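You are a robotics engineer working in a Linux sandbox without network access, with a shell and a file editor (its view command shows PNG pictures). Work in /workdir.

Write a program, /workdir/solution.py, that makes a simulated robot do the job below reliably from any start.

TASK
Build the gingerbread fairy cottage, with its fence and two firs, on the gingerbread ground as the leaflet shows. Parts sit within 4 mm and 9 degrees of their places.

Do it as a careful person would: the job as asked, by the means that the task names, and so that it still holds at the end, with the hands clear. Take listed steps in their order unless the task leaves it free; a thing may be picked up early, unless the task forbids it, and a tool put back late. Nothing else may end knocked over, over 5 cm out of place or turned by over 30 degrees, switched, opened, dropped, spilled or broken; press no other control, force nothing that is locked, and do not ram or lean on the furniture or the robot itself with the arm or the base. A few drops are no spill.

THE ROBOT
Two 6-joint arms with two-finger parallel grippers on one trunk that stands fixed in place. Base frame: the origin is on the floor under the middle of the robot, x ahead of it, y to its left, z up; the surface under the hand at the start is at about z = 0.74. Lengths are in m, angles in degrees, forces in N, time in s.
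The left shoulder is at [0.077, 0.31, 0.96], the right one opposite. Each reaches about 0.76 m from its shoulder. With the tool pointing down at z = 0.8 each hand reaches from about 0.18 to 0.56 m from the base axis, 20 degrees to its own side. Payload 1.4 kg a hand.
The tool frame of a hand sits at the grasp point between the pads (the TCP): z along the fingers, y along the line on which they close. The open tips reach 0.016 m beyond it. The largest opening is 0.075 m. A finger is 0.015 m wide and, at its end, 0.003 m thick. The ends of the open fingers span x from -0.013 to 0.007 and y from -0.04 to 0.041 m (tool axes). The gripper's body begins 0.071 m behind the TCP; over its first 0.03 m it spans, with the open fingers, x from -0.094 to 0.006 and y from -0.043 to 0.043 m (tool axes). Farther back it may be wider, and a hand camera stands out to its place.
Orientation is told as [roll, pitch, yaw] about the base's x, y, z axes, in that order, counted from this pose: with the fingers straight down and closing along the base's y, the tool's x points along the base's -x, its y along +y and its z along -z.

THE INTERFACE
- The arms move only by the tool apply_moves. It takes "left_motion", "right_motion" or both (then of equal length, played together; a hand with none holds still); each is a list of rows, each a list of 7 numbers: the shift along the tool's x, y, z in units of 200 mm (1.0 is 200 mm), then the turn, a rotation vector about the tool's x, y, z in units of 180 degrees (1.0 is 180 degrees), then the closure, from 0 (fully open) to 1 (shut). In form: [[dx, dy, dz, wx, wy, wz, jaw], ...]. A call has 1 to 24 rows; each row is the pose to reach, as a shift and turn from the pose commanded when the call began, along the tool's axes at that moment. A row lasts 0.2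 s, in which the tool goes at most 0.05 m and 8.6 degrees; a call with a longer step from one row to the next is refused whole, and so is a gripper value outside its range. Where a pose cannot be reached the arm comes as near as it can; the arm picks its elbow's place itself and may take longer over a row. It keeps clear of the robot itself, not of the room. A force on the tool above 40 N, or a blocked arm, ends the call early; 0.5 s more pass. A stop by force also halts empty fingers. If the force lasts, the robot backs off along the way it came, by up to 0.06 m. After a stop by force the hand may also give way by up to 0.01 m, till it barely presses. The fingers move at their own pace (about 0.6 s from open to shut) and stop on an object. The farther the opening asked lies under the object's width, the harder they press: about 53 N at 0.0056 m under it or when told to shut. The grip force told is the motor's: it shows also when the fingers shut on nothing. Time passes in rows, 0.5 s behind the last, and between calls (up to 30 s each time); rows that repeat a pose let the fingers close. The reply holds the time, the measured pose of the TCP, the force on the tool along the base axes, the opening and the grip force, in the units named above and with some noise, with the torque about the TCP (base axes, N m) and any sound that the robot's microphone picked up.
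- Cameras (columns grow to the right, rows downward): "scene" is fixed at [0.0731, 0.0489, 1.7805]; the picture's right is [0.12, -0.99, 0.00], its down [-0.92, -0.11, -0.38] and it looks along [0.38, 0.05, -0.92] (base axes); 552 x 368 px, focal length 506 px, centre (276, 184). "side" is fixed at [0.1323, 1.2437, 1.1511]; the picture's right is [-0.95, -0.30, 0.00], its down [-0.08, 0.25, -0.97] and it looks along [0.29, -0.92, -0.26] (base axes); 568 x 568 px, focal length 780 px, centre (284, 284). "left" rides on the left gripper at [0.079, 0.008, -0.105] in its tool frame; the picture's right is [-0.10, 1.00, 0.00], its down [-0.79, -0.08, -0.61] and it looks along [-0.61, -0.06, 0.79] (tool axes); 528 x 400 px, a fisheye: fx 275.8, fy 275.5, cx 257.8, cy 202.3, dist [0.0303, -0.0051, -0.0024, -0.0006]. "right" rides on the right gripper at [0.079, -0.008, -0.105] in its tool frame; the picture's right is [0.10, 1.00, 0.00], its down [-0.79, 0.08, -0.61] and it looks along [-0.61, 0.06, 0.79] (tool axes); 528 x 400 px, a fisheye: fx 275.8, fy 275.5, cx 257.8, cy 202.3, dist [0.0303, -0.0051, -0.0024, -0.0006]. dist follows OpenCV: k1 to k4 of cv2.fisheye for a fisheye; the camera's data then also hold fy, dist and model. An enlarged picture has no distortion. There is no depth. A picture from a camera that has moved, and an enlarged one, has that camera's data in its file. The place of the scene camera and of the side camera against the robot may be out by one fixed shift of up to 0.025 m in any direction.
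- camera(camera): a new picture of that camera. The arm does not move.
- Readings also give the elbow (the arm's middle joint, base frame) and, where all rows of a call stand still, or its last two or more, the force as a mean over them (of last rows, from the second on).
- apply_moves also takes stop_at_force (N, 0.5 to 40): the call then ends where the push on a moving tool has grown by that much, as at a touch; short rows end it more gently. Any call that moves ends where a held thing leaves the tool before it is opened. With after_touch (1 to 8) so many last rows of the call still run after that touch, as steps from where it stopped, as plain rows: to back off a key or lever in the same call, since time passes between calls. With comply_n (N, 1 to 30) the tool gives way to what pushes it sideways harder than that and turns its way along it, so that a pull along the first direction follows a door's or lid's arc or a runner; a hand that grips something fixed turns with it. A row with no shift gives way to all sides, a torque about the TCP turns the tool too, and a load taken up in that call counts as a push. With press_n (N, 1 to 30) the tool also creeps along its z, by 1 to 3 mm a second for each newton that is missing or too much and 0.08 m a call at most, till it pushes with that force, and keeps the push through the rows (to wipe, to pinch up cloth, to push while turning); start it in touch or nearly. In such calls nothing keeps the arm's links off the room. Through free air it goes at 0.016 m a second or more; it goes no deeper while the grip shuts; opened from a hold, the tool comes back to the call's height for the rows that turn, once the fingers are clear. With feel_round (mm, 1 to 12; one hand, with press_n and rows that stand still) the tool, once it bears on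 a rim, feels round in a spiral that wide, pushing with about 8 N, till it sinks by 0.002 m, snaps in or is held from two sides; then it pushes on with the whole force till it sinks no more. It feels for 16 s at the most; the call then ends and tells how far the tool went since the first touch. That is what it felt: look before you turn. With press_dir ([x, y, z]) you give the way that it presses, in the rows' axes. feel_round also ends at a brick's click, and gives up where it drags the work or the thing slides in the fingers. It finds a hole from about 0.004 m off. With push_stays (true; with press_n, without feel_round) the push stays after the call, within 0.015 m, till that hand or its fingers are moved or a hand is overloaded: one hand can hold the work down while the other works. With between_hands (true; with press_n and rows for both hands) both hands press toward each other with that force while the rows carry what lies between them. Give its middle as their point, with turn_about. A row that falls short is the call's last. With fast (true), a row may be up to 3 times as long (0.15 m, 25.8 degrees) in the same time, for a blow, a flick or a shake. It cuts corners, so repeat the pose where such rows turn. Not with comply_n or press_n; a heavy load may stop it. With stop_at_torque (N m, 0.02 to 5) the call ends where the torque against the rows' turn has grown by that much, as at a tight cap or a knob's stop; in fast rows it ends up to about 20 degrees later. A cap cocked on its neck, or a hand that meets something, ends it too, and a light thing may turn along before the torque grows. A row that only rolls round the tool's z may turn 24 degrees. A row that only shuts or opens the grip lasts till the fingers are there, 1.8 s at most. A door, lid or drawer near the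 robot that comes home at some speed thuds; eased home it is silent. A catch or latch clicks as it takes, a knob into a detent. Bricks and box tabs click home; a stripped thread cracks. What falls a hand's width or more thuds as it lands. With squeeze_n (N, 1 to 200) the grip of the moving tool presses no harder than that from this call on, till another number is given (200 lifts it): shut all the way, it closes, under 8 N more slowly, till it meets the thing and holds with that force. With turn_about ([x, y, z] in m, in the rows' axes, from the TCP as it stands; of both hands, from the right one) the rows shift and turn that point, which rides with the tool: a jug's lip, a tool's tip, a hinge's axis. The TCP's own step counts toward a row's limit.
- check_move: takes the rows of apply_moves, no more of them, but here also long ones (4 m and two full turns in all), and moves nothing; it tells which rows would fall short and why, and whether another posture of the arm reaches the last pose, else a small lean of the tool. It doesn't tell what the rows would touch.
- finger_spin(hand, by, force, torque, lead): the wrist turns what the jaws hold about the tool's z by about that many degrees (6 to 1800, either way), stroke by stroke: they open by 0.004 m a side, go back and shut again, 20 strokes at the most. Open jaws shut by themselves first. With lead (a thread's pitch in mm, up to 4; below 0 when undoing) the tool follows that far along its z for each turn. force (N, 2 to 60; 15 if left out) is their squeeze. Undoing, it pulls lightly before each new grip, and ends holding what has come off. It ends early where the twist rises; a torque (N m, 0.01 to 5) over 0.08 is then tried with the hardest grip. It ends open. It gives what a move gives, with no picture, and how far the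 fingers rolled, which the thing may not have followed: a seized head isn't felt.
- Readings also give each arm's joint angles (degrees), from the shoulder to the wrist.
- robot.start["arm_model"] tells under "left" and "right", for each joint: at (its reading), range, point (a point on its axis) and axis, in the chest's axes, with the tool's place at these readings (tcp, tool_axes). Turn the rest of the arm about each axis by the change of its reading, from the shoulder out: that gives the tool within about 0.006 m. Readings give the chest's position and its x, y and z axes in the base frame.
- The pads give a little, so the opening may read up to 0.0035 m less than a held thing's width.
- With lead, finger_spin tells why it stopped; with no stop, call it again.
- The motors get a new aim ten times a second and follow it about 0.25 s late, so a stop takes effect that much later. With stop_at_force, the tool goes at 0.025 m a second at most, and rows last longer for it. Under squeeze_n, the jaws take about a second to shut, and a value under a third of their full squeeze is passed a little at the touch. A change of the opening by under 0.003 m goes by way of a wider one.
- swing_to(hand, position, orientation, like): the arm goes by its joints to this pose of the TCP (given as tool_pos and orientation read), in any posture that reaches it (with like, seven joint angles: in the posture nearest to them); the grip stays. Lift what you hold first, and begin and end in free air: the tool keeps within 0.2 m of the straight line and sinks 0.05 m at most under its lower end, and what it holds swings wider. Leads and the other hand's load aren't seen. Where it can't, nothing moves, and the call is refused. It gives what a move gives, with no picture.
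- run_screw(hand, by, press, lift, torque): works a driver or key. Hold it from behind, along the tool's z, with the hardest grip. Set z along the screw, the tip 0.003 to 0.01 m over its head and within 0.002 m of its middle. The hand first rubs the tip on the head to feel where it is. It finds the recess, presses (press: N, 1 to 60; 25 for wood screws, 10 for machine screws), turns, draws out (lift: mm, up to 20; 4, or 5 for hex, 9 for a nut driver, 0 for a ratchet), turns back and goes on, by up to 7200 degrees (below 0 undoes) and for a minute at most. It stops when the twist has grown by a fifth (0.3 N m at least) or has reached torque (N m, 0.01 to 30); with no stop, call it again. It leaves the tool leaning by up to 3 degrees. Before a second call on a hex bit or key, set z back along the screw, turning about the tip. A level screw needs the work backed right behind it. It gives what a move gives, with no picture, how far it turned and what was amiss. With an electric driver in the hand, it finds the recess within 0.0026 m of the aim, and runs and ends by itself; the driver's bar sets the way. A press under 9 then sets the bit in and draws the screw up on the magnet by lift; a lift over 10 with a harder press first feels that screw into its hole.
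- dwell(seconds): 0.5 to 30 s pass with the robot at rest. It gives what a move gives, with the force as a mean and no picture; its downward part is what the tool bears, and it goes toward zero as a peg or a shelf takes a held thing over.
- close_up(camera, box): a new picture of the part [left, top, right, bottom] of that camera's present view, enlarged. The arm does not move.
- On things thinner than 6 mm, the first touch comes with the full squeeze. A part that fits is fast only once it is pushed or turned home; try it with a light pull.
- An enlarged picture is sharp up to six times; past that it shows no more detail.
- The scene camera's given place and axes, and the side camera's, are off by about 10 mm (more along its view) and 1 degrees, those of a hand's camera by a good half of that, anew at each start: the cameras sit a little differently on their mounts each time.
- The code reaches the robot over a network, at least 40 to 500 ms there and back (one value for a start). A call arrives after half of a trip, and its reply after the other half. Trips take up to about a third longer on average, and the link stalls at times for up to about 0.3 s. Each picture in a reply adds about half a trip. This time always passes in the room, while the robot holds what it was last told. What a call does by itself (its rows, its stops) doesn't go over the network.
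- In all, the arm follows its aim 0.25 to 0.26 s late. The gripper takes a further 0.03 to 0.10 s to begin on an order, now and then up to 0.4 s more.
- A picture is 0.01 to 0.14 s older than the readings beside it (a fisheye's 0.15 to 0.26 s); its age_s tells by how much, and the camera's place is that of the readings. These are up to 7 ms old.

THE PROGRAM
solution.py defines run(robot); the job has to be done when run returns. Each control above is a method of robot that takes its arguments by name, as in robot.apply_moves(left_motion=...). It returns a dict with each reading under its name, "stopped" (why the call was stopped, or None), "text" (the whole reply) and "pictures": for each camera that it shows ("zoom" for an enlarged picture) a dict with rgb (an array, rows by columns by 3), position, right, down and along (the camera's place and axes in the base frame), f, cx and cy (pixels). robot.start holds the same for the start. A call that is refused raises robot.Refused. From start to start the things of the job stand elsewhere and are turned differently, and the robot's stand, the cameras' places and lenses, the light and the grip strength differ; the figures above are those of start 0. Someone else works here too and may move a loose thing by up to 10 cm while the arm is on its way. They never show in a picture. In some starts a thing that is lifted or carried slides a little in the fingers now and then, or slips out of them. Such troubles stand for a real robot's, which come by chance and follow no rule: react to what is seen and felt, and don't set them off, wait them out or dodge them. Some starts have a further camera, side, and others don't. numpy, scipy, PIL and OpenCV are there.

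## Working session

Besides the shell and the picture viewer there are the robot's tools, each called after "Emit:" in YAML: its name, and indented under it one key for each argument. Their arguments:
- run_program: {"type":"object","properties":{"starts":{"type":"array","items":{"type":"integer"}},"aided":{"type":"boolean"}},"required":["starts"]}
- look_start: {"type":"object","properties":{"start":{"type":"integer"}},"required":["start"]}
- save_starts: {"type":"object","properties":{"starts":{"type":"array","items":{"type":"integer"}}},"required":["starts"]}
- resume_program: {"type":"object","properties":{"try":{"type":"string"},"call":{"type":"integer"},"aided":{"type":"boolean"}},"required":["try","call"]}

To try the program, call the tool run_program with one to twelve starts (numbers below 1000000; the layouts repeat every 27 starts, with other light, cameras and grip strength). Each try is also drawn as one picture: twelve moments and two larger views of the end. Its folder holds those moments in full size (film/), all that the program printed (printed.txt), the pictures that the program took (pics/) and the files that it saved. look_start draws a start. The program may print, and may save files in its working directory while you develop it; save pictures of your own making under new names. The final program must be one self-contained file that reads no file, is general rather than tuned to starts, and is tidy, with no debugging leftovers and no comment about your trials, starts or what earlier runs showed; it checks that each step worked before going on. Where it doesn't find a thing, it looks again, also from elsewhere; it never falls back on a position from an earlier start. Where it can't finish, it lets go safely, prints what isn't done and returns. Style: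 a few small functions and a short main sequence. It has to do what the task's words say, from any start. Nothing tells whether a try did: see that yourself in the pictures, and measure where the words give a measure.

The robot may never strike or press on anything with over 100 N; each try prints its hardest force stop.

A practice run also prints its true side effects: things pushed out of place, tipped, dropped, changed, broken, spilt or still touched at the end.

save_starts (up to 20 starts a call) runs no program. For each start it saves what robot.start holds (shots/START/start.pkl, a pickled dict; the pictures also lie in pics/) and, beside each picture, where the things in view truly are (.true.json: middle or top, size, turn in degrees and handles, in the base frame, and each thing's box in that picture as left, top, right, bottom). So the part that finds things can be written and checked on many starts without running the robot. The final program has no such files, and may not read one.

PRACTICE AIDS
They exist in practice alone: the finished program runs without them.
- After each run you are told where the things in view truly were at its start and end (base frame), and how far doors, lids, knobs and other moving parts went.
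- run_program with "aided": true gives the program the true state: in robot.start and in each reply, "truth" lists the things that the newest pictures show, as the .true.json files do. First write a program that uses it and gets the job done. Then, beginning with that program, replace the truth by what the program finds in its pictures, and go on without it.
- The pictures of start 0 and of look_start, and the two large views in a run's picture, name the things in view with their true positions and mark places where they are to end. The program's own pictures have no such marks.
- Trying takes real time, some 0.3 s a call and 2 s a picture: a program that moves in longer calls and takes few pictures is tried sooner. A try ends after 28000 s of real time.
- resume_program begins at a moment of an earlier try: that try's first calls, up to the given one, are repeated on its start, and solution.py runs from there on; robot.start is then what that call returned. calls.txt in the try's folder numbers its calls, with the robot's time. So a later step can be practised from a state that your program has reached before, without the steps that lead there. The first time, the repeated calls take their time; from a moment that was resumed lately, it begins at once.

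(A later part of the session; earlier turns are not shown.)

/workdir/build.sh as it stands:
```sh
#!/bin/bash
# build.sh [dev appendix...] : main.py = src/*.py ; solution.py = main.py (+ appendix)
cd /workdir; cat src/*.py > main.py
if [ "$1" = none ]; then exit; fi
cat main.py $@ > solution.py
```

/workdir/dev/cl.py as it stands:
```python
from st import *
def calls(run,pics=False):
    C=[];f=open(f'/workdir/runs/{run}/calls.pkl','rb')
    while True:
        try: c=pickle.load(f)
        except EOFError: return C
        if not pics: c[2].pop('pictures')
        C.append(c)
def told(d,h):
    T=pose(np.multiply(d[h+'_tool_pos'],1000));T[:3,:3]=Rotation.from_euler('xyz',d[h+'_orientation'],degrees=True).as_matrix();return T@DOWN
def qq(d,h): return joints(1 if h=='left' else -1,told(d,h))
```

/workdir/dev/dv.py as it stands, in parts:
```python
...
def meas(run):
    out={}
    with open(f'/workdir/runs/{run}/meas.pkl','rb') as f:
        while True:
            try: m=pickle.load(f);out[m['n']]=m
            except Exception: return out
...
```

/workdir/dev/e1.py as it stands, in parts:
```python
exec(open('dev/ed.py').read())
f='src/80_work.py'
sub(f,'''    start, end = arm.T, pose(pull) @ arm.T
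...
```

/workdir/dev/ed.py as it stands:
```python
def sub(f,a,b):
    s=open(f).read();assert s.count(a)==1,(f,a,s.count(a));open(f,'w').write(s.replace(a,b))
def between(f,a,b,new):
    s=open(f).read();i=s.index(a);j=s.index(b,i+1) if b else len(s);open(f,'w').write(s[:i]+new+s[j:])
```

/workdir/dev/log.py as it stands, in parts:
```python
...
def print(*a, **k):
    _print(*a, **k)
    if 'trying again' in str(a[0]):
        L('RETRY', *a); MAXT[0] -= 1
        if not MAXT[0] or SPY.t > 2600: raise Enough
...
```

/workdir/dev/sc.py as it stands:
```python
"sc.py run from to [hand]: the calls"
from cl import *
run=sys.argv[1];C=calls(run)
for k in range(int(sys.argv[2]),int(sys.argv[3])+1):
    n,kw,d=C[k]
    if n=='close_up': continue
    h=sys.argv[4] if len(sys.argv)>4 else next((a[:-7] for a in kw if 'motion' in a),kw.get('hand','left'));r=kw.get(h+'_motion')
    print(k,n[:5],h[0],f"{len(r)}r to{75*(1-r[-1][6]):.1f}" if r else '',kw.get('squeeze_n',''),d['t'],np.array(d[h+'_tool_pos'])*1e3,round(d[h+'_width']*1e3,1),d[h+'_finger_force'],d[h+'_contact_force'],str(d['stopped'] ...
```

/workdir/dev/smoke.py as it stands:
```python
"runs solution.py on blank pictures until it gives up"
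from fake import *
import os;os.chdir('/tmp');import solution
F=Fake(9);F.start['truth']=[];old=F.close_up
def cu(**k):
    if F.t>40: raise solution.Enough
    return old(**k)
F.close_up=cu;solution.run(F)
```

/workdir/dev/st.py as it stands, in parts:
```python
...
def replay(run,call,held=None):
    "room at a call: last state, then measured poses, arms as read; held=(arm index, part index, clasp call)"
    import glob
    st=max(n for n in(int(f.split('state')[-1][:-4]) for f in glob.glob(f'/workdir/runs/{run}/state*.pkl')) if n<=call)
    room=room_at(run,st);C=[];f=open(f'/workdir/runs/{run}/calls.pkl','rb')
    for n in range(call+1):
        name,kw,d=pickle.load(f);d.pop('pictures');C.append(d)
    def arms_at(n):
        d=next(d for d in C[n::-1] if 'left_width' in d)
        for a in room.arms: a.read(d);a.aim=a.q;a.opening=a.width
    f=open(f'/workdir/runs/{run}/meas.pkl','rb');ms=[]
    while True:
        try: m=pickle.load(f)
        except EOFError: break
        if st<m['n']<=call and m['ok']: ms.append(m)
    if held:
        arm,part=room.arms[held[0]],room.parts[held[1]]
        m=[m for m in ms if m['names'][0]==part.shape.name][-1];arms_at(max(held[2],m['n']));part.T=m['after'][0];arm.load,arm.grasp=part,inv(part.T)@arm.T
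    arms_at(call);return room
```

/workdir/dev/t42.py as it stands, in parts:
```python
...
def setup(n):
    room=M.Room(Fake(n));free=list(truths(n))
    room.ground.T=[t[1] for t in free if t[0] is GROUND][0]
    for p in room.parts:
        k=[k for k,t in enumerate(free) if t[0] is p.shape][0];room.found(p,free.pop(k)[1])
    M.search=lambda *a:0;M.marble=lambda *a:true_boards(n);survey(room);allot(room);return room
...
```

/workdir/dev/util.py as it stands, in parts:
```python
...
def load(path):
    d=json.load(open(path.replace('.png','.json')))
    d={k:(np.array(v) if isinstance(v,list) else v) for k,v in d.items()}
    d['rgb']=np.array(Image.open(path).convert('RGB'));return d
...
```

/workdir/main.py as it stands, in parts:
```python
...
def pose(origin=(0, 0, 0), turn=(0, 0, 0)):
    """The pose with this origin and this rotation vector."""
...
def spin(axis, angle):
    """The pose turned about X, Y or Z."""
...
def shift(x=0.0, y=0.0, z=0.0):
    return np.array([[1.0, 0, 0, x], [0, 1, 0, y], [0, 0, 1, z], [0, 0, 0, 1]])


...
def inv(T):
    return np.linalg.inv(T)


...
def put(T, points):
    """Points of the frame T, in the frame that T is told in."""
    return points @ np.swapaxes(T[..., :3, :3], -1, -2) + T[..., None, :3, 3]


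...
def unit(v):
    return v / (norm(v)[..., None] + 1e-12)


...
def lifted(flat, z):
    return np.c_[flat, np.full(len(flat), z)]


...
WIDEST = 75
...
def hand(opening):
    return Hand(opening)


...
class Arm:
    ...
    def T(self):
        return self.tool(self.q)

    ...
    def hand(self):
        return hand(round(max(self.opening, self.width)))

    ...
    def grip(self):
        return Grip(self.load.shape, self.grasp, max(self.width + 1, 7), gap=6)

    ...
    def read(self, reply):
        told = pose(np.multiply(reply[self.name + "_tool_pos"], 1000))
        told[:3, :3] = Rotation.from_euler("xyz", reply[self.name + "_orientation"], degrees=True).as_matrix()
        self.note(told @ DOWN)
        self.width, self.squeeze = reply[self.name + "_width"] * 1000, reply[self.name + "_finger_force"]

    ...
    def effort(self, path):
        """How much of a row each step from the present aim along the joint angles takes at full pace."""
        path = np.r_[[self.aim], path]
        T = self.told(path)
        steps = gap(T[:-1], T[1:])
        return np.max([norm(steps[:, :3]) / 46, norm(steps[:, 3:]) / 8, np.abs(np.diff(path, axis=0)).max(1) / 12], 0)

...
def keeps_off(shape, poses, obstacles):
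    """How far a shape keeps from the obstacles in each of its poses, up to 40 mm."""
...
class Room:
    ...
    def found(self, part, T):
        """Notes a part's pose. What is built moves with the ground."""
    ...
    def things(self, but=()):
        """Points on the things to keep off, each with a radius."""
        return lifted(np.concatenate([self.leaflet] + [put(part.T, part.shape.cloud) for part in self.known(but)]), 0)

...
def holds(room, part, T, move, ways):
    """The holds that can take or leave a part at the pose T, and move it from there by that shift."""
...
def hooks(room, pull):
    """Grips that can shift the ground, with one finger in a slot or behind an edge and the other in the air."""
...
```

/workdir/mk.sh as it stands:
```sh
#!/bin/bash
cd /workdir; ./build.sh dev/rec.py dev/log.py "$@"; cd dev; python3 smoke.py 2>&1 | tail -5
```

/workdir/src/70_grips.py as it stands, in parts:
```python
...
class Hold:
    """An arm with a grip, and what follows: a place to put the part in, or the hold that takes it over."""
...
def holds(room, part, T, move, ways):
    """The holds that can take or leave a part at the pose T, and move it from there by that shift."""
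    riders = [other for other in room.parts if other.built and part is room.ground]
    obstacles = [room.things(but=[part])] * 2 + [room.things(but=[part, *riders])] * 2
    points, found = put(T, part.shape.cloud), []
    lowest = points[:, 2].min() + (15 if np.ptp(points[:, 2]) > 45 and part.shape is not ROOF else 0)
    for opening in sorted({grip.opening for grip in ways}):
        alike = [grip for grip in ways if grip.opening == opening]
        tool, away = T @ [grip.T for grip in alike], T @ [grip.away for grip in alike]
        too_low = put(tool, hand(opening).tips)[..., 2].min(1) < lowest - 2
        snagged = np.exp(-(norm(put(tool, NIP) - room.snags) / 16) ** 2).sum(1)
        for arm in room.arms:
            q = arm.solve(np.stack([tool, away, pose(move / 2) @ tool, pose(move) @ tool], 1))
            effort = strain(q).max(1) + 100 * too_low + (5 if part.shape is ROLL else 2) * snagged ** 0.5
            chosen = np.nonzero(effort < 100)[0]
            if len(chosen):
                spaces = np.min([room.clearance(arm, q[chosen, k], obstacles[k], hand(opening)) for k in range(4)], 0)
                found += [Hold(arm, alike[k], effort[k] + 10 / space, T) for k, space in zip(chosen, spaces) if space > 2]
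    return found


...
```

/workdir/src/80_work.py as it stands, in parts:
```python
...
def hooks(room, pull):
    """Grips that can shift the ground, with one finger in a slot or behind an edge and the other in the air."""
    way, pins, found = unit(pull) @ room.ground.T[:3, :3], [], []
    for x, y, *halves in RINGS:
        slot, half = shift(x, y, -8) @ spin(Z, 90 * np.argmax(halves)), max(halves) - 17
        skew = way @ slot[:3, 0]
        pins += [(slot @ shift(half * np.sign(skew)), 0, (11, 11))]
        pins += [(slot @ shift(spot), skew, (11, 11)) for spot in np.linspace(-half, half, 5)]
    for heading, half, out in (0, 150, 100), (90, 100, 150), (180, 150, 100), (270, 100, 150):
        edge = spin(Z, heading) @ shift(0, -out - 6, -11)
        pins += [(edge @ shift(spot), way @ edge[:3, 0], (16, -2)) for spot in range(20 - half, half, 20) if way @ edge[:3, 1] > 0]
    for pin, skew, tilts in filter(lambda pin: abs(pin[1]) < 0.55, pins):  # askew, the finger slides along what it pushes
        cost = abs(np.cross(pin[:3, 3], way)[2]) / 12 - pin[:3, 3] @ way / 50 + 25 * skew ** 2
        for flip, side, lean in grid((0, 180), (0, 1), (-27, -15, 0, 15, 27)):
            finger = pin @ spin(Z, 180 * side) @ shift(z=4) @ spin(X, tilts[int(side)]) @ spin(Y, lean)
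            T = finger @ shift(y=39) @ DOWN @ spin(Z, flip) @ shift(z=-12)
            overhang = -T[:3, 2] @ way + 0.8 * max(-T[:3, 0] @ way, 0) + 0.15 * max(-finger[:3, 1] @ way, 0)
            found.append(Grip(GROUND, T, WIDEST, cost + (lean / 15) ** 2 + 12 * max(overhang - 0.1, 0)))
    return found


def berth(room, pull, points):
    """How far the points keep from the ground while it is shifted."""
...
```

```bash
cd /workdir/dev && python3 sc.py 054_start215 454 487 | cut -c1-120 | grep -v "^... apply .   "; cat > t126.py <<'EOF'
from st import *
run,st=sys.argv[1],int(sys.argv[2])
for n in map(int,sys.argv[3:]):
    room=replay(run,n)
    for a in room.arms:
        if a.T[2,3]<850: print(n,a.name,put(inv(room.ground.T)@a.T,hand(75).tips)[:2].ravel(),(inv(room.ground.T)@a.T)[:3,0],(inv(room.ground.T)@a.T)[:3,2],{p.shape.name[:4]+str(k):round(float(keeps_off(hand(75),a.T[None],lifted(put(p.T,p.shape.cloud),0))[0])) for k,p in enumerate(room.parts) if p.built})
EOF
python3 t126.py 054_start215 453 458 460 461 462 463 464 465; grep -E "seated roof" ../runs/054_start215/log.txt | tail -5 | cut -c1-120
```

```text
454 apply l 10r to24.0  896.9 [380.7 386.6 965.9] 23.9 0.0 [0.9, -0.1, 0.7]  
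456 apply r 17r to50.0  901.0 [ 262.6 -468.3 1107.4] 50.4 0.0 [-0.3, 1.4, -3.6]  
457 apply l 12r to75.0  904.1 [290.  124.7 810.6] 74.7 0.0 [3.8, -1.7, -0.9]  
459 apply l 2r to75.0  905.2 [288.3 125.5 809.2] 74.7 0.1 [-0.5, 1.0, 0.7]  
460 apply l 3r to75.0  906.4 [288.8 121.1 791. ] 74.7 0.0 [-0.1, 1.5, 0.9]  
461 apply l 12r to75.0  909.3 [287.2 119.1 775.8] 74.7 0.0 [-0.4, 0.3, 1.3]  
462 apply l 12r to75.0  912.3 [289.9 119.9 778.1] 74.7 0.0 [-0.8, 0.7, 2.5]  
463 apply l 1r to75.0  913.3 [290.1 116.2 776.8] 74.8 0.5 [-0.8, 1.9, 5.5]  
464 apply l 1r to75.0  914.2 [291.  115.9 777.5] 74.7 0.7 [0.1, 2.9, 5.4]  
465 apply l 1r to75.0  915.1 [291.4 115.5 777.9] 74.8 1.0 [-1.1, 3.9, 6.7]  
466 apply l 1r to75.0  916.0 [292.5 114.8 778.4] 75.0 2.1 [-1.3, 2.9, 1.1]  
467 apply l 1r to75.0  916.9 [293.6 114.1 778.7] 75.0 2.3 [-2.5, 6.1, 6.7]  
468 apply l 1r to75.0  917.7 [294.2 113.3 779.3] 75.0 2.3 [-1.9, 5.1, 7.9]  
469 apply l 1r to75.0  918.6 [295.1 112.1 779.5] 75.0 2.4 [-2.9, 5.3, 8.6]  
470 apply l 1r to75.0  919.5 [300.1 103.6 781.3] 74.9 2.1 [-4.5, 7.5, 0.7]  
471 apply l 1r to75.0  920.5 [301.6 101.7 780.6] 75.1 2.5 [-2.4, 6.3, 5.2]  
472 apply l 1r to75.0  921.4 [307.5  91.7 781.9] 75.0 2.4 [-0.9, 5.9, 8.1]  
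473 apply l 1r to75.0  922.4 [308.5  89.6 781.1] 75.1 2.8 [-7.9, 10.8, 8.5]  
474 apply l 1r to75.0  923.3 [314.9  79.7 782.2] 75.0 2.4 [-3.9, 7.6, 13.3]  
475 apply l 1r to75.0  924.3 [316.7  77.  781.8] 75.1 3.0 [-6.4, 10.9, 14.5]  
476 apply l 1r to75.0  925.2 [325.   64.1 783.6] 74.6 1.5 [-2.5, 4.6, 12.2]  
477 apply l 1r to75.0  926.3 [327.6  59.9 782.1] 75.2 3.2 [-5.7, 9.5, 14.5]  
478 apply l 1r to75.0  927.2 [335.   48.7 783.7] 75.1 1.8 [-6.4, 9.1, 13.9]  
479 apply l 1r to75.0  928.4 [337.   45.3 782.2] 75.2 3.3 [-6.1, 10.8, 16.9]  
480 apply l 1r to75.0  929.2 [349.4  23.7 785. ] 75.0 1.8 [-6.8, 7.1, 12.2]  
481 apply l 1r to75.0  930.6 [352.7  18.6 782.5] 75.2 1.9 [-8.4, 9.6, 17.5]  
482 apply l 1r to75.0  931.6 [358.5   8.8 783.7] 75.2 2.4 [-1.2, 5.1, 13.4]  
483 apply l 1r to75.0  932.6 [366.4  -4.2 784.5] 75.0 1.6 [-6.3, 8.1, 15.1]  
484 apply l 1r to75.0  933.5 [368.8  -8.1 783.4] 74.6 2.7 [-8.2, 10.6, 18.4]  
485 apply l 3r to75.0  934.6 [367.1  -7.  786.6] 74.6 1.0 [1.0, 0.7, 0.7]  
486 apply l 5r to75.0  936.2 [364.   -3.8 816.2] 74.5 0.0 [3.8, -2.3, -1.5]  
487 apply r 14r to50.0  939.8 [ 353.4 -230.4  983. ] 50.4 0.1 [-0.2, 0.1, -0.1]  
458 left [ 82.7  31.3  38.1  82.6 -48.1  22.1] [ 1. -0.  0.] [ 0.   0.2 -1. ] {'door0': 23, 'wind1': 36, 'wall2': 40, 'wall3': 40, 'fenc4': 23, 'door5': 40, 'roof6': 38}
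460 left [ 83.8  34.7  18.6  83.5 -44.7   2.5] [ 1. -0. -0.] [-0.   0.2 -1. ] {'door0': 15, 'wind1': 29, 'wall2': 40, 'wall3': 32, 'fenc4': 19, 'door5': 40, 'roof6': 39}
461 left [ 85.6  36.5   3.1  85.  -43.  -12.6] [ 1. -0.  0.] [ 0.   0.2 -1. ] {'door0': 8, 'wind1': 27, 'wall2': 40, 'wall3': 15, 'fenc4': 16, 'door5': 40, 'roof6': 39}
462 left [ 82.5  35.6   5.4  82.4 -43.9 -10.1] [ 1. -0. -0.] [-0.   0.2 -1. ] {'door0': 11, 'wind1': 28, 'wall2': 40, 'wall3': 19, 'fenc4': 16, 'door5': 40, 'roof6': 38}
463 left [ 82.2  38.9   2.6  82.6 -41.1 -10.4] [1. 0. 0.] [ 0.   0.2 -1. ] {'door0': 8, 'wind1': 24, 'wall2': 40, 'wall3': 15, 'fenc4': 20, 'door5': 40, 'roof6': 36}
464 left [ 81.4  39.2   3.5  81.6 -40.7  -9.9] [ 1. -0.  0.] [ 0.   0.2 -1. ] {'door0': 8, 'wind1': 24, 'wall2': 40, 'wall3': 16, 'fenc4': 21, 'door5': 40, 'roof6': 35}
465 left [ 80.8  39.7   4.3  81.  -40.1  -9.7] [1. 0. 0.] [ 0.   0.2 -1. ] {'door0': 8, 'wind1': 24, 'wall2': 40, 'wall3': 17, 'fenc4': 21, 'door5': 40, 'roof6': 36}
 547   1125 cpu 269 seated roof True [-1.7  0.1  1.2 -0.2  0.  -0.4]
 553   1131 cpu 269 seated roof True [-0.1  0.3  1.  -0.2  0.1  0.3]
 557   1142 cpu 274 seated roof True [-0.   0.2  0.4 -0.2 -0.2  0.3]
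 557   1142 cpu 274 seated roof True [-0.   0.2  0.4 -0.2 -0.2  0.3]
 557   1142 cpu 274 seated roof True [-0.   0.2  0.4 -0.2 -0.2  0.3]
```

```bash
cd /workdir/dev && cat > t126.py <<'EOF'
from st import *
run=sys.argv[1]
f=open(f'/workdir/runs/{run}/meas.pkl','rb');ms=[]
while True:
    try: m=pickle.load(f)
    except EOFError: break
    if m['ok'] and m['names'][-1]=='ground': ms.append(m)
for n in map(int,sys.argv[2:]):
    room=replay(run,n);room.found(room.ground,next(m for m in ms if m['n']>n)['after'][-1])
    for a in room.arms:
        if a.T[2,3]<850: print(n,a.name,put(inv(room.ground.T)@a.T,hand(75).tips)[:2].ravel(),(inv(room.ground.T)@a.T)[:3,0],(inv(room.ground.T)@a.T)[:3,2],{p.shape.name[:4]+str(k):round(float(keeps_off(hand(75),a.T[None],lifted(put(p.T,p.shape.cloud),0))[0])) for k,p in enumerate(room.parts) if p.built})
EOF
python3 t126.py 054_start215 484 485 486; python3 sc.py 053_start188 364 407 | cut -c1-120 | grep "to75"; python3 t126.py 053_start188 378 404 405
```

```text
484 left [ 82.3  38.3   8.5  72.7 -40.7  -6.8] [ 1.  -0.1 -0. ] [ 0.   0.2 -1. ] {'door0': 4, 'wind1': 19, 'wall2': 40, 'wall3': 17, 'fenc4': 24, 'door5': 40, 'roof6': 33}
485 left [ 83.9  37.   11.4  74.6 -42.1  -3.4] [ 1.  -0.1  0. ] [ 0.   0.2 -1. ] {'door0': 6, 'wind1': 20, 'wall2': 40, 'wall3': 22, 'fenc4': 25, 'door5': 40, 'roof6': 32}
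486 left [ 87.   33.9  40.8  77.6 -45.2  26.3] [ 1.  -0.1  0. ] [ 0.   0.2 -1. ] {'door0': 21, 'wind1': 32, 'wall2': 40, 'wall3': 40, 'fenc4': 32, 'door5': 40, 'roof6': 33}
364 apply l 2r to75.0  739.2 [285.9  85.3 810.9] 75.1 0.0 [1.8, -2.0, -0.7]  
365 apply l 3r to75.0  740.5 [285.8  81.1 794.2] 75.1 0.1 [0.3, 1.2, 1.8]  
366 apply l 12r to75.0  743.6 [285.   77.8 778. ] 75.1 0.1 [-1.4, 0.9, 1.4]  
367 apply l 1r to75.0  744.8 [286.4  76.8 777.4] 75.1 0.0 [-1.9, 1.1, 0.1]  
368 apply l 1r to75.0  745.7 [287.6  75.8 777.8] 75.1 0.2 [-2.1, 2.7, 1.0]  
369 apply l 1r to75.0  746.7 [289.2  75.8 778. ] 75.1 0.0 [-4.1, 2.9, 1.7]  
370 apply l 1r to75.0  747.7 [290.3  74.9 778.4] 75.1 0.0 [-3.1, 2.9, 5.4]  
371 apply l 1r to75.0  748.6 [290.9  74.3 778.8] 75.1 0.0 [-5.1, 5.1, 2.9]  
372 apply l 1r to75.0  749.6 [292.3  74.  779.6] 75.1 0.0 [-4.7, 6.1, 7.8]  
373 apply l 1r to75.0  750.5 [293.9  73.5 780.7] 75.1 0.2 [-4.9, 3.6, 9.2]  
374 apply l 1r to75.0  751.5 [295.4  72.2 781.2] 75.1 0.2 [-7.0, 7.2, 9.8]  
375 apply l 1r to75.0  752.5 [297.   70.6 781.8] 75.1 0.4 [-7.9, 8.1, 10.3]  
376 apply l 1r to75.0  753.5 [299.1  69.5 782.9] 75.1 0.4 [-5.2, 5.9, 12.5]  
377 apply l 1r to75.0  754.4 [301.7  67.3 783.4] 75.1 0.2 [-6.7, 7.3, 16.0]  
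378 apply l 1r to75.0  755.5 [304.2  65.6 784.2] 75.1 0.4 [-9.5, 8.2, 8.4]  
379 apply l 1r to75.0  756.5 [305.8  63.5 784.5] 75.1 0.3 [-8.5, 9.3, 19.6]  
380 apply l 4r to75.0  757.9 [303.3  64.8 785.5] 75.1 0.0 [0.6, -0.7, 0.9]  
381 apply l 4r to75.0  759.4 [301.3  71.  815.1] 75.1 0.2 [0.0, 0.1, -0.9]  
382 apply l 21r to75.0  764.5 [453.2 377.2 942.6] 75.1 0.1 [-0.1, -0.9, 0.2]  
384 apply l 6r to75.0  782.9 [369.5 372.  939.7] 75.1 0.1 [0.2, -0.2, 0.0]  
386 apply l 18r to75.0  787.8 [257.1 166.8 845.9] 75.1 0.0 [1.1, 0.9, 0.0]  
387 apply l 17r to75.0  791.8 [250.3  58.7 813. ] 75.1 0.1 [1.3, -1.2, 0.1]  
389 apply l 2r to75.0  793.2 [250.   56.4 812.3] 75.1 0.0 [0.9, -0.4, 0.2]  
390 apply l 3r to75.0  794.4 [254.9  54.8 792. ] 75.1 0.1 [-0.5, -0.4, 1.0]  
391 apply l 12r to75.0  797.6 [257.4  57.9 775.4] 75.1 0.1 [-0.5, 0.4, -0.2]  
392 apply l 1r to75.0  798.8 [263.8  58.7 773.5] 75.1 0.1 [-4.3, 2.7, 1.8]  
393 apply l 1r to75.0  799.9 [264.5  58.8 773.4] 75.1 0.4 [-5.2, 0.9, 1.5]  
394 apply l 1r to75.0  800.8 [264.7  58.8 773.7] 75.1 0.1 [-4.7, 1.0, 1.1]  
395 apply l 1r to75.0  801.8 [265.9  58.8 774.7] 75.1 0.1 [-5.6, 0.6, -1.5]  
396 apply l 1r to75.0  802.9 [273.3  58.4 775.6] 75.1 0.6 [-6.0, 3.5, 0.3]  
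397 apply l 1r to75.0  804.0 [283.2  58.2 776.2] 75.1 0.2 [-5.0, 1.9, -0.5]  
398 apply l 1r to75.0  805.1 [294.6  58.1 777. ] 75.1 0.8 [-4.8, -1.2, -0.5]  
399 apply l 1r to75.0  806.2 [307.2  58.6 777.1] 75.1 0.2 [-7.5, 3.7, -1.1]  
400 apply l 1r to75.0  807.4 [311.1  58.6 775.4] 75.1 0.1 [-7.3, 1.0, 1.8]  
401 apply l 1r to75.0  808.3 [330.7  56.2 778.3] 75.1 0.6 [-4.9, 1.3, -0.7]  
402 apply l 1r to75.0  809.5 [333.3  56.3 775.8] 75.1 0.5 [-5.1, -2.9, 0.8]  
403 apply l 1r to75.0  810.5 [334.   56.7 775.8] 75.1 0.4 [-5.7, -0.8, 1.2]  
404 apply l 1r to75.0  811.4 [333.9  57.1 775.9] 75.1 0.5 [-6.5, -1.9, 2.1]  
405 apply l 1r to75.0  812.2 [350.2  55.3 779.2] 75.1 0.2 [-3.5, -1.3, 0.0]  
406 apply l 2r to75.0  813.3 [347.6  53.6 779.2] 75.1 0.1 [-2.2, 3.2, 0.3]  
407 apply l 4r to75.0  814.7 [337.2  54.4 807.5] 75.1 0.1 [0.6, -1.3, -1.5]  
378 left [ 72.   36.3  11.2  71.  -43.2  -4.3] [ 1. -0.  0.] [ 0.   0.2 -1. ] {'door0': 3, 'wind1': 25, 'wall2': 40, 'wall3': 20, 'fenc4': 19, 'door5': 40, 'roof6': 29}
404 left [169.9   2.3 -14.5  91.7   2.4   6.6] [-0. -1. -0.] [-0.3  0.  -1. ] {'door0': 40, 'wind1': 40, 'wall2': 40, 'wall3': 40, 'fenc4': 40, 'door5': 40, 'roof6': 40}
405 left [151.6   4.1 -13.7  75.2   3.8  13.1] [ 0. -1. -0.] [-0.3  0.  -0.9] {'door0': 40, 'wind1': 40, 'wall2': 40, 'wall3': 40, 'fenc4': 40, 'door5': 40, 'roof6': 40}
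```

```bash
cd /workdir && cat > /tmp/e6.py <<'EOF'
exec(open('dev/ed.py').read())
sub('src/70_grips.py','''                found += [Hold(arm, alike[k], effort[k] + 10 / space, T) for k, space in zip(chosen, spaces) if space > 2]
''','''                effort[chosen] += np.maximum(25 - spaces, 0) * (part is room.ground)  # it slides and turns under the hand
                found += [Hold(arm, alike[k], effort[k] + 10 / space, T) for k, space in zip(chosen, spaces) if space > 2]
''')
EOF
python3 /tmp/e6.py; ./mk.sh; ls shots; cd dev;  python3 t42.py 2 15 & python3 t42.py 19 6; wait; head -c 600 ../runs/054_start215/printed.txt
```

```text
end t=47 calls=17 cpu=1 built=0 
0
1
10
11
12
13
14
15
16
17
18
19
2
20
3
4
5
6
7
8
9
19 G[525  88] yaw -178 <20s to[365  88] toil1 > do:L31(1) wi:L31(3) wa:L7(7) wa:L7(7) fe:R7(6) do:NONE perch7 <18s to[365  88] toil0 > ro:L18(4) <15s to[465  48] toil21 > ro:L18(1) ri:R13(5) fo:R38(1) fo:R38(1) po:R38(1) po:R38(1)
2 G[537 172] yaw -176 <26s to[359  92] toil0 > do:L31(1) wi:L31(3) wa:L7(7) wa:L7(7) fe:R7(7) do:NONE perch7 <16s to[359  92] toil0 > ro:L18(3) <14s to[359  92] toil0 > ro:L18(2) <13s to[359  92] toil0 > ri:R13(5) <8s to[359  92] toil0 > fo:R38(1) <6s to[359  92] toil0 > fo:R38(1) <6s to[459  72] toil56 > po:R38(2) po:R38(1)
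6 G[402  57] yaw -165 <26s to[395 117] toil0 > do:L31(1) wi:L31(1) wa:L7(7) wa:L7(7) fe:R7(6) do:L7(8) ro:NONE perchinf ro:L18(1) ri:L13(3) fo:R38(1) fo:R38(1) po:L7R56L7(83) perch2 po:R38(1)
15 G[442  42] yaw -175 <26s to[375  82] toil0 > do:L31(1) wi:L31(1) wa:L7(7) wa:L7(7) fe:R7(6) do:NONE perch8 <19s to[375  82] toil0 > ro:L18(6) <16s to[375  82] toil0 > ro:L18(1) <15s to[375  82] toil0 > ri:R13(4) <9s to[375  82] toil0 > fo:R38(1) <7s to[375  82] toil0 > fo:R38(1) <7s to[455 102] toil21 > po:R38(2) po:R38(2)
The roof may not sit well.
end t=1456 calls=742 cpu=296 built=13 
```

Emit:
save_starts:
  starts: [24,26]

```text
shots/24: start.pkl, pics/000_scene.true.json, pics/000_right.true.json, pics/000_left.true.json, pics/000_side.true.json
shots/26: start.pkl, pics/000_scene.true.json, pics/000_right.true.json, pics/000_left.true.json, pics/000_side.true.json
```

```bash
cd /workdir/dev; grep -n "^RINGS" -A2 ../src/25_parts.py; cat > t127.py <<'EOF'
from t42 import *
r=setup(19);g=r.ground.T[:3,3].copy()
for x,y in eval(sys.argv[1]):
    r.found(r.ground,pose((x-r.ground.T[0,3],y-r.ground.T[1,3],0))@r.ground.T)
    for p in r.parts[:7]: p.T=r.ground.T@p.place;p.built=True
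    for pull in (80,0,0),(80,40,0),(80,-40,0):
        pull=np.array(pull,float);H=M.holds(r,r.ground,r.ground.T,pull+30*unit(pull),M.hooks(r,pull));H.sort(key=lambda h:h.cost+h.grip.cost)
        print(x,y,pull,len(H),*[(h.arm.name[0],round(h.cost),round(h.grip.cost),str(put(h.grip.T,np.array([[0,-39,16],[0,39,16]])).ravel())) for h in H[:2]])
EOF
python3 t127.py "[(360,90),(370,90),(380,90)]" & python3 t127.py "[(360,130),(370,130),(380,130)]"; wait
```

```text
27:RINGS = [(-55, 65, 61, 6), (-55, -15, 61, 6), (-76, -41, 6, 18), (0, -80, 48, 6), (95, 52, 27, 6), (98, -45, 27, 6)]
28-GROUND = Shape("ground", [Prism("lawn", [corner for k, (x, y) in enumerate(frame(0, 0, 140, 90)[:4])
29-                                         for corner in arc(x, y, 10, 90 * k - 90, 90 * k, 2)], low=-15.5, high=0)],
360 90 [80.  0.  0.] 3 ('l', 16, 14, '[ 88.  32.   7.  88. -44.  -8.]') ('l', 20, 15, '[ 85. 129.   7.  85.  53.  -8.]')
360 90 [80. 40.  0.] 2 ('l', 20, 12, '[ 85. 129.   7.  85.  53.  -8.]') ('l', 16, 17, '[ 88.  32.   7.  88. -44.  -8.]')
360 90 [ 80. -40.   0.] 3 ('l', 16, 8, '[ 88.  32.   7.  88. -44.  -8.]') ('l', 20, 14, '[ 85. 129.   7.  85.  53.  -8.]')
370 90 [80.  0.  0.] 3 ('l', 16, 14, '[ 88.  32.   7.  88. -44.  -8.]') ('l', 20, 15, '[ 85. 129.   7.  85.  53.  -8.]')
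370 90 [80. 40.  0.] 2 ('l', 20, 12, '[ 85. 129.   7.  85.  53.  -8.]') ('l', 16, 17, '[ 88.  32.   7.  88. -44.  -8.]')
370 90 [ 80. -40.   0.] 3 ('l', 16, 8, '[ 88.  32.   7.  88. -44.  -8.]') ('l', 20, 14, '[ 85. 129.   7.  85.  53.  -8.]')
380 90 [80.  0.  0.] 51 ('l', 17, 7, '[155.  -2. -10.  80.  -2.  11.]') ('l', 17, 8, '[155.  18. -10.  80.  18.  11.]')
380 90 [80. 40.  0.] 47 ('l', 17, 9, '[155.  79. -11.  80.  79.  11.]') ('l', 15, 12, '[155.  58. -10.  80.  58.  11.]')
380 90 [ 80. -40.   0.] 51 ('l', 16, 8, '[ 88.  32.   7.  88. -44.  -8.]') ('r', 20, 14, '[ 85. 129.   7.  85.  53.  -8.]')
360 130 [80.  0.  0.] 2 ('l', 16, 14, '[ 88.  32.   7.  88. -44.  -8.]') ('l', 20, 15, '[ 85. 129.   7.  85.  53.  -8.]')
360 130 [80. 40.  0.] 2 ('l', 20, 12, '[ 85. 129.   7.  85.  53.  -8.]') ('l', 16, 17, '[ 88.  32.   7.  88. -44.  -8.]')
360 130 [ 80. -40.   0.] 3 ('l', 16, 8, '[ 88.  32.   7.  88. -44.  -8.]') ('l', 20, 14, '[ 85. 129.   7.  85.  53.  -8.]')
370 130 [80.  0.  0.] 2 ('l', 16, 14, '[ 88.  32.   7.  88. -44.  -8.]') ('l', 20, 15, '[ 85. 129.   7.  85.  53.  -8.]')
370 130 [80. 40.  0.] 2 ('l', 20, 12, '[ 85. 129.   7.  85.  53.  -8.]') ('l', 16, 17, '[ 88.  32.   7.  88. -44.  -8.]')
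370 130 [ 80. -40.   0.] 3 ('l', 16, 8, '[ 88.  32.   7.  88. -44.  -8.]') ('l', 20, 14, '[ 85. 129.   7.  85.  53.  -8.]')
380 130 [80.  0.  0.] 50 ('l', 17, 7, '[155.  -2. -10.  80.  -2.  11.]') ('l', 16, 8, '[155.  18. -10.  80.  18.  11.]')
380 130 [80. 40.  0.] 49 ('l', 15, 12, '[155.  78. -10.  80.  78.  11.]') ('l', 15, 12, '[155.  58. -10.  80.  58.  11.]')
380 130 [ 80. -40.   0.] 51 ('l', 16, 8, '[ 88.  32.   7.  88. -44.  -8.]') ('l', 20, 14, '[ 85. 129.   7.  85.  53.  -8.]')
```

```bash
cd /workdir && for r in 053_start164 053_start181 054_start215 053_start188; do ./lk $r 0 2000 'pull|towed' | cut -c1-70; echo; done; cat > /tmp/e6.py <<'EOF'
exec(open('dev/ed.py').read())
sub('src/70_grips.py','''                effort[chosen] += np.maximum(25 - spaces, 0) * (part is room.ground)  # it slides and turns under the hand
''','')
f='src/80_work.py'
sub(f,'''cost + (lean / 15) ** 2 + 12 * max(overhang - 0.1, 0)))
''','''cost + (lean / 15) ** 2 + 12 * max(overhang - 0.1, 0)))
    riders = room.things(but=[part for part in room.parts if not part.built])
    for grip, space in zip(found, keeps_off(hand(WIDEST), room.ground.T @ [grip.T for grip in found], riders)):
        grip.cost += max(20 - space, 0) / 2  # the ground slides and turns under the hand
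''')
sub(f,'''        edge = spin(Z, heading) @ shift(0, -out - 6, -11)
        pins += [(edge @ shift(spot), way @ edge[:3, 0], (16, -2))''','''        edge = spin(Z, heading) @ shift(0, -out - 5.5, -10)
        pins += [(edge @ shift(spot), way @ edge[:3, 0], (13, -2))''')
EOF
python3 /tmp/e6.py; ./mk.sh; cd dev; python3 t127.py "[(366,90),(372,90)]" & python3 t127.py "[(376,130)]"; wait
```

```text
 83 164 pull [-161.6 -80 0.] [537.7 175.6] -176
 114 250 towed ground [-168.7 -83.5 0.] [368.6 94.4 753.8] [array([0.1
 116 253 pull [0 0 0.] [384.7 92.9] -178
 349 734 pull [0 0 0.] [382.7 92.4] -178
 394 840 pull [70.9 20 0.] [385.2 90.1] -178
 438 944 towed ground [78.6 22.2 0.] [462.5 117.3 753.3] [array([0.4, 
 441 951 pull [0 0 0.] [457 112.4] -177

 72 145 pull [-134.3 40 0.] [524 86.] -178
 102 214 towed ground [-142 42.3 0.] [376.2 128.1 753.3] [array([0.1, 
 104 219 pull [0 0 0.] [383.1 118.8] 178
 455 934 pull [0 0 0.] [383.4 119.5] 177
 496 1037 pull [84.4 -20 0.] [385.2 119.1] 177
 520 1098 towed ground [92.2 -21.8 0.] [476.2 98.1 752.8] [array([-0.1
 522 1102 pull [0 0 0.] [470.4 98.3] 174

 82 136 pull [-86.4 60 0.] [461.4 16.5] -177
 111 199 towed ground [-92.9 64.6 0.] [369.7 80.1 754.4] [array([-0.2,
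 113 202 pull [-6.6 40 0.] [381.6 68.2] 179
 133 250 towed ground [-7.9 47.9 0.] [371.8 116.7 754.4] [array([0 , 0
 135 254 pull [0 0 0.] [374.5 113.8] 179
 408 776 pull [0 0 0.] [378.1 112.9] 179
 453 875 pull [76.5 -120 0.] [378.5 113.1] 179
 486 936 towed ground [80.8 -126.7 0.] [456.2 -15.3 753.3] [array([0.6
 488 940 pull [0 0 0.] [453.3 -1.8] -175
 502 980 pull [0 0 0.] [454.8 -1.] -174
 510 1012 pull [0 0 0.] [454.3 -3.6] -174
 518 1039 pull [0 0 0.] [453.9 -0.4] -174
 526 1067 pull [0 0 0.] [454.1 -0.8] -174

 77 138 pull [-86.5 60 0.] [461.5 15.8] -177
 103 202 towed ground [-93.1 64.6 0.] [367.3 78.8 753.8] [array([0.4, 
 105 205 pull [0 0 0.] [371.8 68.4] 178
 318 618 pull [0 0 0.] [373.8 70.] 178
 358 708 pull [80.5 -60 0.] [374.5 70.5] 178
 383 764 pull [72.6 0 0.] [382.4 61.1] 179
 407 815 towed ground [80.6 0 0.] [473.7 54.9 752.2] [array([0 , 0.5, 
 409 818 pull [0 0 0.] [470.5 53.5] 178
 425 865 pull [0 0 0.] [468.9 53.4] 179
 433 893 pull [0 0 0.] [469 54.8] 179
 441 921 pull [0 0 0.] [469.2 55.4] 179

end t=47 calls=17 cpu=1 built=0 
376 130 [80.  0.  0.] 65 ('l', 2, 4, '[155.  -0. -10.  79.  -0.   8.]') ('l', 2, 5, '[155.  -1. -10.  79.  -1.   8.]')
376 130 [80. 40.  0.] 63 ('l', 1, 8, '[155.  80. -10.  79.  80.   8.]') ('l', 2, 8, '[155.  60. -10.  79.  60.   8.]')
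376 130 [ 80. -40.   0.] 66 ('l', 1, 13, '[ 88.  32.   7.  88. -44.  -8.]') ('l', 4, 11, '[155. -80. -10.  79. -80.   8.]')
366 90 [80.  0.  0.] 4 ('l', 1, 19, '[ 88.  32.   7.  88. -44.  -8.]') ('l', 8, 13, '[155.  78.  -9.  79.  78.   8.]')
366 90 [80. 40.  0.] 3 ('l', 5, 12, '[155.  78.  -9.  79.  78.   8.]') ('l', 2, 19, '[ 85. 129.   7.  85.  53.  -8.]')
366 90 [ 80. -40.   0.] 3 ('l', 1, 13, '[ 88.  32.   7.  88. -44.  -8.]') ('l', 2, 21, '[ 85. 129.   7.  85.  53.  -8.]')
372 90 [80.  0.  0.] 28 ('l', 3, 5, '[155.  -1. -10.  79.  -1.   8.]') ('l', 2, 7, '[155.  -2.  -9.  79.  -2.   8.]')
372 90 [80. 40.  0.] 26 ('l', 3, 8, '[155.  80. -10.  79.  80.   8.]') ('l', 2, 9, '[155.  79. -10.  79.  79.   8.]')
372 90 [ 80. -40.   0.] 26 ('l', 1, 13, '[ 88.  32.   7.  88. -44.  -8.]') ('l', 4, 17, '[155. -82.  -9.  79. -82.   8.]')
```

```bash
cd /workdir && ./mk.sh; grep -n "slides and turns" src/*.py
```

```text
end t=47 calls=17 cpu=2 built=0 
src/80_work.py:206:        grip.cost += max(20 - space, 0) / 2  # the ground slides and turns under the hand
```

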